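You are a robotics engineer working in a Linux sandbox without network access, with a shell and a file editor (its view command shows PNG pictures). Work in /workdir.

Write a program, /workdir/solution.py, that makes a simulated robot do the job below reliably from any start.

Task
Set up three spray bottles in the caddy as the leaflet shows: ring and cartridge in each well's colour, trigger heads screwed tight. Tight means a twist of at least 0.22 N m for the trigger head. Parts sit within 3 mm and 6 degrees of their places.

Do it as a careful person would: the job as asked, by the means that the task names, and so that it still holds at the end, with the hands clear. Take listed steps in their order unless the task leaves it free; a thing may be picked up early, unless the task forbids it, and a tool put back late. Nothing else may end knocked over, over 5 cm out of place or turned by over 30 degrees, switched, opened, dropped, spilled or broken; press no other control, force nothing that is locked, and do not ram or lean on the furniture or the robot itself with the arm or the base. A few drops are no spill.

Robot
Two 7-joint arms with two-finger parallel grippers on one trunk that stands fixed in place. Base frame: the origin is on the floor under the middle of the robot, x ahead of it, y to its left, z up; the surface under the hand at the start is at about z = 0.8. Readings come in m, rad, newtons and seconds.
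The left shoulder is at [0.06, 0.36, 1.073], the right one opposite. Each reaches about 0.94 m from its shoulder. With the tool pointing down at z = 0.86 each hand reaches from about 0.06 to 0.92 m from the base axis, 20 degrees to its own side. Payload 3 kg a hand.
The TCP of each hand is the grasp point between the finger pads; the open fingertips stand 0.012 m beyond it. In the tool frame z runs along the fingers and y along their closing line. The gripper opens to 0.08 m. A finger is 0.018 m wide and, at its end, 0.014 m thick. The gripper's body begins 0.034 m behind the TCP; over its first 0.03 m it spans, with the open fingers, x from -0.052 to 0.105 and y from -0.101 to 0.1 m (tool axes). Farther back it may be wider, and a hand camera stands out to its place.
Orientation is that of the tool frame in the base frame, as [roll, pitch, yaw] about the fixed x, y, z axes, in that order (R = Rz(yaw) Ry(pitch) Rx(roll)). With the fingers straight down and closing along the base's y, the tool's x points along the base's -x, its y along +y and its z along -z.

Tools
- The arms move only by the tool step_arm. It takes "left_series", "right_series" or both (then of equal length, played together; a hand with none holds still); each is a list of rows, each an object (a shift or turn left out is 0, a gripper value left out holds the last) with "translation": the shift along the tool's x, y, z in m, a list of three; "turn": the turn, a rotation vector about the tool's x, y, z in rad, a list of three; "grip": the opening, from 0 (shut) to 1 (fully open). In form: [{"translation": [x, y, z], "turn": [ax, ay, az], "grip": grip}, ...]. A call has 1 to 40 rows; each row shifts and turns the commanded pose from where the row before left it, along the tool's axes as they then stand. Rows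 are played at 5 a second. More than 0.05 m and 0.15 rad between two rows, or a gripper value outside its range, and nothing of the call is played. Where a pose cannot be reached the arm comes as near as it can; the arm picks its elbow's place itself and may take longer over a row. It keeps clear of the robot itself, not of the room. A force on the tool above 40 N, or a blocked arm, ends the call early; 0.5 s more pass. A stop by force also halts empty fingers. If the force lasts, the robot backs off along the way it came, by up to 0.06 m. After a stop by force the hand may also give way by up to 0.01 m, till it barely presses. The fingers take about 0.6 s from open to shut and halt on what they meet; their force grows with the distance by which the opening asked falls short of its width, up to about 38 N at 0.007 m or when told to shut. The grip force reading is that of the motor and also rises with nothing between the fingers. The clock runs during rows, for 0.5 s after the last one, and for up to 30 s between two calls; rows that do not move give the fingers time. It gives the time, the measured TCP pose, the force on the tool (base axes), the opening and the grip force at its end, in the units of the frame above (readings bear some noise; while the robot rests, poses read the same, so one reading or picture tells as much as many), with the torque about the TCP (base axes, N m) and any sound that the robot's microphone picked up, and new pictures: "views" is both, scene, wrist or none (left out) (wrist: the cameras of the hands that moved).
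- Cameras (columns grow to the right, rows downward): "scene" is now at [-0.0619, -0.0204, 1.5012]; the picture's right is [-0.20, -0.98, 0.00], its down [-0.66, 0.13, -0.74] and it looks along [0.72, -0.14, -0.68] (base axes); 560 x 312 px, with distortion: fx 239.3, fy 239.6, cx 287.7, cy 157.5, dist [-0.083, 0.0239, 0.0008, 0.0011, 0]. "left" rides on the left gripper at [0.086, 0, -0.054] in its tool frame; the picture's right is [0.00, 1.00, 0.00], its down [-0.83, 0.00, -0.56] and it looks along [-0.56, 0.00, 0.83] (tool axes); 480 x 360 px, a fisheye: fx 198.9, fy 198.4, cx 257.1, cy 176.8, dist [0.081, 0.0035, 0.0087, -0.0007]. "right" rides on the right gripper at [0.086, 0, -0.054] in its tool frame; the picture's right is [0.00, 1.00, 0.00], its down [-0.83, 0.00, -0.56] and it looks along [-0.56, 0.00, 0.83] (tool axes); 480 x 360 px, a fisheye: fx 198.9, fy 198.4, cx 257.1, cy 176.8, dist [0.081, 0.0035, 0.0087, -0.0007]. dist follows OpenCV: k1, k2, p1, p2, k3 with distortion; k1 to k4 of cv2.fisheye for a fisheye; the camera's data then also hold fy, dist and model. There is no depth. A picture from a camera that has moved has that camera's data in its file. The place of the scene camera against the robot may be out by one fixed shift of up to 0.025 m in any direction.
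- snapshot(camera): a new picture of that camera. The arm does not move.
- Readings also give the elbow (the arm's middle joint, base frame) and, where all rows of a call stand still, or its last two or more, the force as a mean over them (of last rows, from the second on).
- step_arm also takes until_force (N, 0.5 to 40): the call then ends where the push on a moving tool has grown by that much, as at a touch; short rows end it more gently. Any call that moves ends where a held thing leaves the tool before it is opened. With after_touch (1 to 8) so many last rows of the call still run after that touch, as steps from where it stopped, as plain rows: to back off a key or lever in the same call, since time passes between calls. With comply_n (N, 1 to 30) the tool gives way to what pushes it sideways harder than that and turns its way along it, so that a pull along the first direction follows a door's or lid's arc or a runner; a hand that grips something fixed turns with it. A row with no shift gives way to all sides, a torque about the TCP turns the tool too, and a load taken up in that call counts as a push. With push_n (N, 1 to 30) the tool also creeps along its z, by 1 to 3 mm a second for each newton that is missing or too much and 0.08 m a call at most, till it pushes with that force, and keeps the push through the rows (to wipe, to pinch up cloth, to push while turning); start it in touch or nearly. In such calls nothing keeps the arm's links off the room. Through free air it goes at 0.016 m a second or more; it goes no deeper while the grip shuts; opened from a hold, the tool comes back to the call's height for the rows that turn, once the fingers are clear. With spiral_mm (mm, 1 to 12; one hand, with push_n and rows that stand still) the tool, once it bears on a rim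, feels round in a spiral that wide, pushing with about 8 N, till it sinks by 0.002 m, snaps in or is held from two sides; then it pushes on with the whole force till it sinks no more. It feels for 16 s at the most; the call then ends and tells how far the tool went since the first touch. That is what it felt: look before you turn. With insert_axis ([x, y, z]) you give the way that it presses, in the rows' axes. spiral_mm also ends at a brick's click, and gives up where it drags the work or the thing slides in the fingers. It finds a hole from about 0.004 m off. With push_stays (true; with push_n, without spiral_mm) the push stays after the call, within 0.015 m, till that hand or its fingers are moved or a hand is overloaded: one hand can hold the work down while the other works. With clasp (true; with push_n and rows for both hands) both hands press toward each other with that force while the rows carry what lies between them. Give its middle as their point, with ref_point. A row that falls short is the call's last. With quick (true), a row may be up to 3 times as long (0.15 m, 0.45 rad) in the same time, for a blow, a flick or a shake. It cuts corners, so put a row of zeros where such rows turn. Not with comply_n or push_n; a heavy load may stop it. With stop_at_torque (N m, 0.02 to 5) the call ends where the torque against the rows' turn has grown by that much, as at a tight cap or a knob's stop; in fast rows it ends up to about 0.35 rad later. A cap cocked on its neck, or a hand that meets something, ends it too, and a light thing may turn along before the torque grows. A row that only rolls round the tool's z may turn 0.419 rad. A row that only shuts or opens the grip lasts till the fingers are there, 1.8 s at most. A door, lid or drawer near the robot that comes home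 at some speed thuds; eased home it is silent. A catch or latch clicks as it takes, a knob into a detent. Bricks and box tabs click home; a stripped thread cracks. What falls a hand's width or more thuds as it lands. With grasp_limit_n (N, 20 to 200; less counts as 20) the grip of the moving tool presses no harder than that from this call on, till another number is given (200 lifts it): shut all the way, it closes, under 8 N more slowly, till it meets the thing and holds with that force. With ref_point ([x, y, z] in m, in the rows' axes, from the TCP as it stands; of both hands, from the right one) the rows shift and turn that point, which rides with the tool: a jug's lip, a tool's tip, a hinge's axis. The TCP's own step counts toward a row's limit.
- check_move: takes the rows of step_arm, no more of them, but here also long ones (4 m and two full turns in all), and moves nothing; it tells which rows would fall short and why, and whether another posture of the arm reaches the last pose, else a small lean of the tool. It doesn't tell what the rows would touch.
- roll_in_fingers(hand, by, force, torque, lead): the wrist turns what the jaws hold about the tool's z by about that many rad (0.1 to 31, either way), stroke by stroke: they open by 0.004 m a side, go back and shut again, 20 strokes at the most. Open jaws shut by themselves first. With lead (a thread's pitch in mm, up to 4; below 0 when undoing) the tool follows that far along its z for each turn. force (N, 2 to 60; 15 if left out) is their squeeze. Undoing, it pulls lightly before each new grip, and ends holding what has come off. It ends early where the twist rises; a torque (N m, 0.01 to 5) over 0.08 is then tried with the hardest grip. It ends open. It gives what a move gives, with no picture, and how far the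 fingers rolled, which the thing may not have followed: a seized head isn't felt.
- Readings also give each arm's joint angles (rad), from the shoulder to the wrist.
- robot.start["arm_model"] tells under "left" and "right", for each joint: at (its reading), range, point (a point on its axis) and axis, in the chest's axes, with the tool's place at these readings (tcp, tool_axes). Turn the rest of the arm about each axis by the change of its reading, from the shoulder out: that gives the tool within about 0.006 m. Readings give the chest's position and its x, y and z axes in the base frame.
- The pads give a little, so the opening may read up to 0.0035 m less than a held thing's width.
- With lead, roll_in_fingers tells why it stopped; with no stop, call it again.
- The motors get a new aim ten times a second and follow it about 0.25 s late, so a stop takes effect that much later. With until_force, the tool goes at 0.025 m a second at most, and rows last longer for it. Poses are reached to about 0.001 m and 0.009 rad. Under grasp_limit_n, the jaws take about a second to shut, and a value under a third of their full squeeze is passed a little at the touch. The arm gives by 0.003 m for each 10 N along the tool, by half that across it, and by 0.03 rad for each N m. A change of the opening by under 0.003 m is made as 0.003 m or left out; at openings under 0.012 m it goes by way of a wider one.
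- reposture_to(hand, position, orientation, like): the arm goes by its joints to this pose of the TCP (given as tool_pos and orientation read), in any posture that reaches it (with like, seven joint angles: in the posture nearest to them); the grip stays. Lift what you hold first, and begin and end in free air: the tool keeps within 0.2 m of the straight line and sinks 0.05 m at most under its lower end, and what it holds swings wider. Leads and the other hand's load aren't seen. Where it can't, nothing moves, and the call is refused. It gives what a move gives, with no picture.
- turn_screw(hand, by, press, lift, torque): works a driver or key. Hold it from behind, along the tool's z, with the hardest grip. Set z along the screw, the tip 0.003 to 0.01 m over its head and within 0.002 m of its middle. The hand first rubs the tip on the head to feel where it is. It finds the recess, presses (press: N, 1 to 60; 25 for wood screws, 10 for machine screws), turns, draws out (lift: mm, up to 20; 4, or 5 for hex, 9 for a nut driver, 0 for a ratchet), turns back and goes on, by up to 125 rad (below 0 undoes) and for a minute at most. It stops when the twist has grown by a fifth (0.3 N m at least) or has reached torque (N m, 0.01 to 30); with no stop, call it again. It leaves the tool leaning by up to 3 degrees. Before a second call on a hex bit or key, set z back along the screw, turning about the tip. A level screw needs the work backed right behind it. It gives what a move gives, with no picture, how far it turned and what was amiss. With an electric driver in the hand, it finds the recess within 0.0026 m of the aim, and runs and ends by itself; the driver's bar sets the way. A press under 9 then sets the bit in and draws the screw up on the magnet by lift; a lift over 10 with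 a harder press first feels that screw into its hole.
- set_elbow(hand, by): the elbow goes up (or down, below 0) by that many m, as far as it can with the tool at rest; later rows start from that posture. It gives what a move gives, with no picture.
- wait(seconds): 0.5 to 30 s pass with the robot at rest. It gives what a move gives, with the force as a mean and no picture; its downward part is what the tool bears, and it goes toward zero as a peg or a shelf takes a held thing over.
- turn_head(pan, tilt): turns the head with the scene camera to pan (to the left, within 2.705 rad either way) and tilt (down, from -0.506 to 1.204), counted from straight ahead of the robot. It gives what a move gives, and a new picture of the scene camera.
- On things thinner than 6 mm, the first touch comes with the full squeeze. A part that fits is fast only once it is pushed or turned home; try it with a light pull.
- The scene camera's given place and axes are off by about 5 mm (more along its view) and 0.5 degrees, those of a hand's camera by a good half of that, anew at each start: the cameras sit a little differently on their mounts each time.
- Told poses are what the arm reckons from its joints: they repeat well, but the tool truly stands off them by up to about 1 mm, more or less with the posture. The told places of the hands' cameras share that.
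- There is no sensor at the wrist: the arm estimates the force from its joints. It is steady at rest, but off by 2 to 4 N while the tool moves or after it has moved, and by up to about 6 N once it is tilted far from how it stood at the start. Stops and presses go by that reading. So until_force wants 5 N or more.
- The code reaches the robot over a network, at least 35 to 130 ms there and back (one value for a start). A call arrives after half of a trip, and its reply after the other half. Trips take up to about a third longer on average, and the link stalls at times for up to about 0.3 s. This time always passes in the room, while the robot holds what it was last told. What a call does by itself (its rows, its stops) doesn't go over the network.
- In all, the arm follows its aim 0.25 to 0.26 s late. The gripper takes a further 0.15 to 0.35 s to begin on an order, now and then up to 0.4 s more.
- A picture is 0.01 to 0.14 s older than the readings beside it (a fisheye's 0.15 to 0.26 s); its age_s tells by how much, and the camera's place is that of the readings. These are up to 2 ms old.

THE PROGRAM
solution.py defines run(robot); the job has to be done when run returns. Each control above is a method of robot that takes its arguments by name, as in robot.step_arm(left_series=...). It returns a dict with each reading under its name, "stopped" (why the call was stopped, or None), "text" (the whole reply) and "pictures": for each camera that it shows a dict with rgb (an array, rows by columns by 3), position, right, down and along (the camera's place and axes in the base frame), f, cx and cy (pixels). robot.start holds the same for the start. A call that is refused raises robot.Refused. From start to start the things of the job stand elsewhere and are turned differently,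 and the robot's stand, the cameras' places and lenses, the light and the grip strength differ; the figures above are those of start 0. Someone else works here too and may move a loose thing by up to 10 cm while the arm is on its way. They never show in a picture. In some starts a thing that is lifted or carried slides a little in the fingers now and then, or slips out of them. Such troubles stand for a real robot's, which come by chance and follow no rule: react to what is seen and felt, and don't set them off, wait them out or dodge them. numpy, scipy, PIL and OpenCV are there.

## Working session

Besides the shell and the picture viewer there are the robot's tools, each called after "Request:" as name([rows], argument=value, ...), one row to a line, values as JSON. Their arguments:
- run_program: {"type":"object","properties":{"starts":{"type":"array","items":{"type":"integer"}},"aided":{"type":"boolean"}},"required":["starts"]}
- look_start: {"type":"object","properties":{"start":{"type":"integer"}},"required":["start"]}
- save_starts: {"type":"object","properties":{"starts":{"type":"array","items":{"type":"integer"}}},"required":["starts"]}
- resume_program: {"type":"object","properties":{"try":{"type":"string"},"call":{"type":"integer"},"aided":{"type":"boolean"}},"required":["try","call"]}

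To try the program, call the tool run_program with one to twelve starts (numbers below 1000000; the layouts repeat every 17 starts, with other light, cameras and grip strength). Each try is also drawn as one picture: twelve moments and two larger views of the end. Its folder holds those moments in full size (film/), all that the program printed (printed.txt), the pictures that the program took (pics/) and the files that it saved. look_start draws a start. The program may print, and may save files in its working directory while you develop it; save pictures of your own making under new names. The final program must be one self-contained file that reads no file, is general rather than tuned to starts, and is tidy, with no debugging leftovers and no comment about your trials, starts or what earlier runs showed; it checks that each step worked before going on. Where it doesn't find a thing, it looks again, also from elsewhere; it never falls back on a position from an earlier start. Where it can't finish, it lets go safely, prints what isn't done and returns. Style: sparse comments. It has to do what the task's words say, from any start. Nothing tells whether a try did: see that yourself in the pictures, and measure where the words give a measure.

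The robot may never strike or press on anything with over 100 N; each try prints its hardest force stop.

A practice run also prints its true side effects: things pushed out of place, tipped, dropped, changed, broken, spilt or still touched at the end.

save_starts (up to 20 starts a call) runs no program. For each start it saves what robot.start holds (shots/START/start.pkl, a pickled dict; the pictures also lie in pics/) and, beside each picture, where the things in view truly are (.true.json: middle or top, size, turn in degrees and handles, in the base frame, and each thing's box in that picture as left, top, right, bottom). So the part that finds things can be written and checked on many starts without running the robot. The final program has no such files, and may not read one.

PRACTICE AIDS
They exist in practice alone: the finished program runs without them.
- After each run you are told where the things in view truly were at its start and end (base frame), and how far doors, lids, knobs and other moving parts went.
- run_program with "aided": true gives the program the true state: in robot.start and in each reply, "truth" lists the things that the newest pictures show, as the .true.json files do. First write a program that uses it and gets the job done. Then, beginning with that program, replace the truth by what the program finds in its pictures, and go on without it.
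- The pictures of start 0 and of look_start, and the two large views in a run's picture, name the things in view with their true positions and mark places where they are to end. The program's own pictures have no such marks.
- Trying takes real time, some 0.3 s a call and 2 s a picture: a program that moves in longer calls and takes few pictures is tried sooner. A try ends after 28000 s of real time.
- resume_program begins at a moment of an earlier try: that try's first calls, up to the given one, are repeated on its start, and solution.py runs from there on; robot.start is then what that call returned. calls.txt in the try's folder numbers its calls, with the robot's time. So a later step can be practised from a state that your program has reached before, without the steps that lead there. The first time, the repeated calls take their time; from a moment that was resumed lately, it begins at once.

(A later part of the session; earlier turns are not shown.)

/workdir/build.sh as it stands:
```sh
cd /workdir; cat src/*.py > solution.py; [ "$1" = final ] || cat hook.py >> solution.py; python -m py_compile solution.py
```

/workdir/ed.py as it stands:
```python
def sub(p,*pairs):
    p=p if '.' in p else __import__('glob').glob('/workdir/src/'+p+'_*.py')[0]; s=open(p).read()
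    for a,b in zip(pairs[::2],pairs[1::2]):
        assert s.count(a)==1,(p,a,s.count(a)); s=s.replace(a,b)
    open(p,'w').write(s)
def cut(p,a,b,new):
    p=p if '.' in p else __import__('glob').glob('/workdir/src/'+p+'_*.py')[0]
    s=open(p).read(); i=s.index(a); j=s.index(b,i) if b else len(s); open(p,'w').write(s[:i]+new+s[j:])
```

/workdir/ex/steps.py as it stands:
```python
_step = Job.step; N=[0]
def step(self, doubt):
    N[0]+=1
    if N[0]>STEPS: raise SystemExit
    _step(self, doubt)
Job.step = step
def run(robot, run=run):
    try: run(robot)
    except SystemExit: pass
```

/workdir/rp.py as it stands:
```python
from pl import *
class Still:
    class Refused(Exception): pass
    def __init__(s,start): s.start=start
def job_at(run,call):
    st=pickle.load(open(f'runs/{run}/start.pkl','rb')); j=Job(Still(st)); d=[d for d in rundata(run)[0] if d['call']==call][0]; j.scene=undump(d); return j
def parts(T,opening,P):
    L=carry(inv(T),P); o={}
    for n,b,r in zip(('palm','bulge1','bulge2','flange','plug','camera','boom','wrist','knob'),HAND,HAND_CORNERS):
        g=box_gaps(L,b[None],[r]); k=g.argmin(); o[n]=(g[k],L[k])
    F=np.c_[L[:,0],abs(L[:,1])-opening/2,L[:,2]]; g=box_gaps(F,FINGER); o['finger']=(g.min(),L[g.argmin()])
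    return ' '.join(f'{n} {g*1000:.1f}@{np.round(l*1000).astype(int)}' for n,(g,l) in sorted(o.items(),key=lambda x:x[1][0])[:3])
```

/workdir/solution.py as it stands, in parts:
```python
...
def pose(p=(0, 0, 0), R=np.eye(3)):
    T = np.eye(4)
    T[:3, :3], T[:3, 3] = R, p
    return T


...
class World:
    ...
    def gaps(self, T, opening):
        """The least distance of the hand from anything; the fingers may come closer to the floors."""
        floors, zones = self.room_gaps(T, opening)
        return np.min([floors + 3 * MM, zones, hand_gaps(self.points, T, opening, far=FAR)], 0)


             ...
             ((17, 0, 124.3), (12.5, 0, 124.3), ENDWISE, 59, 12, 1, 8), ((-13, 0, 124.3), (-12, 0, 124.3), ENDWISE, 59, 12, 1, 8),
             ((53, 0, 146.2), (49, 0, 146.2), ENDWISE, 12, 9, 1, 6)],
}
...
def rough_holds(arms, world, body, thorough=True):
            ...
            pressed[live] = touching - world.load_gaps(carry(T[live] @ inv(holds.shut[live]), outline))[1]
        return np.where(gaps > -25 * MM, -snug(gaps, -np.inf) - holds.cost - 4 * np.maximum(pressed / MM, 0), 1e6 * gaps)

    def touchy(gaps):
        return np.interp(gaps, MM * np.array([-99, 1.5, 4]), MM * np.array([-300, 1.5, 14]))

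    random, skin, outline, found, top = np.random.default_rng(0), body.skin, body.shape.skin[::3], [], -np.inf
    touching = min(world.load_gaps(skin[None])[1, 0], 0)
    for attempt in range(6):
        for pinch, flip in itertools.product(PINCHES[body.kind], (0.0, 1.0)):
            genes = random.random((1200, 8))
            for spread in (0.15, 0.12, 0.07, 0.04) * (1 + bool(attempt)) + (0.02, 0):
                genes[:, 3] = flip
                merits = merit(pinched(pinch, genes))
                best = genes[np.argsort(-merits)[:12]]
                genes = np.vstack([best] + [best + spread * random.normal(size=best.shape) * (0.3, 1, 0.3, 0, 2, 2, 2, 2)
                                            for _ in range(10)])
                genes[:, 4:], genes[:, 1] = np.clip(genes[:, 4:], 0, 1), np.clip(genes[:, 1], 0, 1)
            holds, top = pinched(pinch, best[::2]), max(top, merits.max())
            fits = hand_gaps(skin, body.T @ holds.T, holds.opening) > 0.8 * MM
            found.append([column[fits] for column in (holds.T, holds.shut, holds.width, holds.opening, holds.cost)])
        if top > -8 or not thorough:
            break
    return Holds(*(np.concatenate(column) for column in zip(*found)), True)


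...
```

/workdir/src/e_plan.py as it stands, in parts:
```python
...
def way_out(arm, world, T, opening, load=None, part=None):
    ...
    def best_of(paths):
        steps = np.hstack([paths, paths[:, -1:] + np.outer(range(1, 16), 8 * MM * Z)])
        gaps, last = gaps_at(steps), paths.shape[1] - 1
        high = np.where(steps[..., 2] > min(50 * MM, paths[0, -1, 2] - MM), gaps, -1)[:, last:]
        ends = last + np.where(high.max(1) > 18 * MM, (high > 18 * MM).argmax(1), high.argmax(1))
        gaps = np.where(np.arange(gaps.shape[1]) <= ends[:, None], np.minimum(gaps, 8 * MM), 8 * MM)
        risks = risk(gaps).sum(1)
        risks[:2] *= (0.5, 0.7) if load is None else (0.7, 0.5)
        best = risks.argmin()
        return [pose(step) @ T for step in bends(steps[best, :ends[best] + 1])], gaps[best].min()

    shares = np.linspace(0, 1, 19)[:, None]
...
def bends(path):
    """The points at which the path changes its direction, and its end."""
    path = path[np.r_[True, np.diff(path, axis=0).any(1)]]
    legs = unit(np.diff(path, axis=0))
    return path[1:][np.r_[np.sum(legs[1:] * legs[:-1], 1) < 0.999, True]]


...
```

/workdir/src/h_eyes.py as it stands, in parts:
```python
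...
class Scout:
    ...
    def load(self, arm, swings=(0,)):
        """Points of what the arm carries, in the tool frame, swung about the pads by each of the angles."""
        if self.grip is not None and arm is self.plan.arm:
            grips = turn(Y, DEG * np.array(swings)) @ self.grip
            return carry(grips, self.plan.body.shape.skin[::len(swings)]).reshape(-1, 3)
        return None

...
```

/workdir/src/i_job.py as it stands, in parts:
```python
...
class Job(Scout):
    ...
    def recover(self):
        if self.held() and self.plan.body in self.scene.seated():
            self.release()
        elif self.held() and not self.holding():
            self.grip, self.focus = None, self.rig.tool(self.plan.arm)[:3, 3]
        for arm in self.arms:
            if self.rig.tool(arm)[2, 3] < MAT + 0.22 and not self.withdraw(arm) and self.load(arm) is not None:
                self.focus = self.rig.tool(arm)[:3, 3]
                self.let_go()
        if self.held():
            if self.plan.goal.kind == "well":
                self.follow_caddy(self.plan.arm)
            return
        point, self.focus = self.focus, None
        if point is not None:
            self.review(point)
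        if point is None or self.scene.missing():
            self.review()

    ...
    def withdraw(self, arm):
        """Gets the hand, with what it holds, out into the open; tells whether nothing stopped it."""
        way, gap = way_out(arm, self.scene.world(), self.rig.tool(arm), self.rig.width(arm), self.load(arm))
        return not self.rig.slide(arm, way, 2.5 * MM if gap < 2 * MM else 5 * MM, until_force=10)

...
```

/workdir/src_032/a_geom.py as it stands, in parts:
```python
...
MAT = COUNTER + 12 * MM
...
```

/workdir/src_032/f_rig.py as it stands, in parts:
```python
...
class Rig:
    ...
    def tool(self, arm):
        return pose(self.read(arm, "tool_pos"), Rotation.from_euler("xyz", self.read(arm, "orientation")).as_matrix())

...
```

```bash
cd /workdir && export OMP_NUM_THREADS=1 && cat > e1.py <<'E'
from ed import *
sub('e','''        return [pose(step) @ T for step in bends(steps[best, :ends[best] + 1])], gaps[best].min()
''','''        stops = [*bends(paths[best]), steps[best, ends[best]]][:None if ends[best] > last else -1]
        return [pose(step) @ T for step in stops], gaps[best].min()
''','((53, 0, 146.2), (49, 0, 146.2)','((55, 0, 146.2), (49, 0, 146.2)','for attempt in range(6):','for attempt in range(4):','if top > -8 or','if top > -12 or')
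E
python e1.py; python t41.py 037_start123 46; sh build.sh; (echo STEPS=4; cat ex/steps.py) >> solution.py
```

```text
posts in head frame [ 20.  -0. 120.]
search 8
w12 o19 h[ 55.   8. 146.] c8/2.4 floor2.9 zone34 gap4.4 spare61 z[ 0.06  0.15 -0.99] in4.4 out0.7 [[-5, 3, 3], [-7, 6, 5], [-10, 6, 7], [-14, 5, 8], [-23, 8, 13], [-27, 5, 15], [-44, 8, 25], [-44, 8, 137]] boom 4.4@[ 46  18 -74] p
w12 o27 h[ 56.   8. 146.] c17/2.5 floor2.8 zone36 gap2.0 spare67 z[ 0.09  0.11 -0.99] in2.0 out0.3 [[-5, 3, 3], [-8, 3, 5], [-14, 5, 8], [-18, 3, 10], [-44, 8, 25], [-44, 8, 137]] bulge2 2.0@[-32 -34 -90]
```

Request:
resume_program(try="037_start123", call=46, aided=true)

```text
start 123: the program ran to its end; ended at 200 s after 31 calls; force stops 0; side effects: caddy bottle1 is still touched; picture: runs/041_start123/film.png
truly, at the start (base frame, m): square bottle middle [0.875, 0.009, 0.87], turned -5.0 degrees; red code ring middle [0.565, -0.369, 0.818], turned -40.0 degrees; red refill cartridge middle [0.593, -0.512, 0.836], turned -11.0 degrees; square bottle middle [0.599, 0.005, 0.87], turned 77.0 degrees; blue code ring middle [0.776, -0.346, 0.818], turned -21.0 degrees; blue refill cartridge middle [0.676, -0.551, 0.836], turned 12.0 degrees; square bottle middle [0.715, 0.051, 0.87], turned -99.0 degrees; green code ring middle [0.74, -0.551, 0.818], turned -119.0 degrees; green refill cartridge middle [0.844, -0.443, 0.836], turned -3.0 degrees; trigger head middle [0.716, 0.191, 0.834], turned 80.0 degrees; trigger head middle [0.606, -0.194, 0.836], turned 100.0 degrees; trigger head middle [0.877, -0.175, 0.835], turned -179.0 degrees; bottle caddy middle [0.685, -0.18, 0.833], turned -90.0 degrees; bottle caddy board middle [0.72, -0.18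, 0.863], turned -90.0 degrees; bottle caddy leaflet middle [0.731, 0.484, 0.933], turned -88.0 degrees
truly, at the end (base frame, m): square bottle middle [0.875, 0.009, 0.87], turned -5.0 degrees; red code ring middle [0.565, -0.369, 0.818], turned -40.0 degrees; red refill cartridge middle [0.593, -0.512, 0.836], turned -11.0 degrees; square bottle middle [0.599, 0.005, 0.94], turned 77.0 degrees; blue code ring middle [0.776, -0.346, 0.818], turned -21.0 degrees; blue refill cartridge middle [0.676, -0.551, 0.836], turned 12.0 degrees; square bottle middle [0.715, 0.051, 0.87], turned -99.0 degrees; green code ring middle [0.74, -0.551, 0.818], turned -119.0 degrees; green refill cartridge middle [0.844, -0.443, 0.836], turned -3.0 degrees; trigger head middle [0.716, 0.191, 0.834], turned 80.0 degrees; trigger head middle [0.606, -0.194, 0.836], turned 100.0 degrees; trigger head middle [0.657, -0.385, 0.836], turned -64.0 degrees; bottle caddy middle [0.685, -0.18, 0.833], turned -90.0 degrees; bottle caddy board middle [0.72, -0.18, 0.863], turned -90.0 degrees
truly, parts that move: left double base unit door turns from 0 (shut) to 108 (open) degrees: 0 at the start, 0 to 0 on the way, 0 at the end
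Trying again: the right hand was stopped or lost its part on the way up.
```

```bash
cd /workdir && cut -c1-170 runs/041_start123/log.txt
```

```text
[46 74s c88] PLAN head [157   5  22] -> mat [-114 -147   39] right cost 39 rough True w12 o19 z146 tilt 9/13
[52 115s c89]   track head #0 s0.80 d[-0.3 -0.5] -0.0 err[-0.4 -0.3 -1. ] tilt 100/100 yaw -179.0
[55 123s c98]   stop: step_arm stopped in row 6 (right hand): F; the 
[55 134s c98]   slide off [  40.9   -3.7 -133. ] [-0.1 -0.1 -0.2] [-1.   0.6 -1.7]
[55 134s c98] TROUBLE the right hand was stopped or lost its part on the way up
[57 157s c107]   slide off [ 1.5  1.1 -0.4] [0. 0. 0.] [ 0.3 -2.   0. ]
[64 172s c108]   slide off [ 1.1 -0.   1.3] [ 0.2 -0.1  0.3] [0.4 1.1 1.3]
[64 172s c108]   enter left -0.7 w13.0 err[ 0.5 -1.2  3.6] tilt 101/101 yaw -97.0
[68 178s c108]   track head #2 s0.83 d[1.3 0.2] -1.2 err[-0.  -0.5  0. ] tilt 101/101 yaw -64.0
[68 178s c112] PLAN bottle [-121  186   58] -> well [ -35 -100    4] right cost 1 rough False w49 o66 z82 tilt 0/0
[74 190s c112]   track bottle #3 s0.75 d[-0.1 -1.1] -0.5 err[ 0.  -0.2 -0.4] tilt 0/0 yaw 77.0
```

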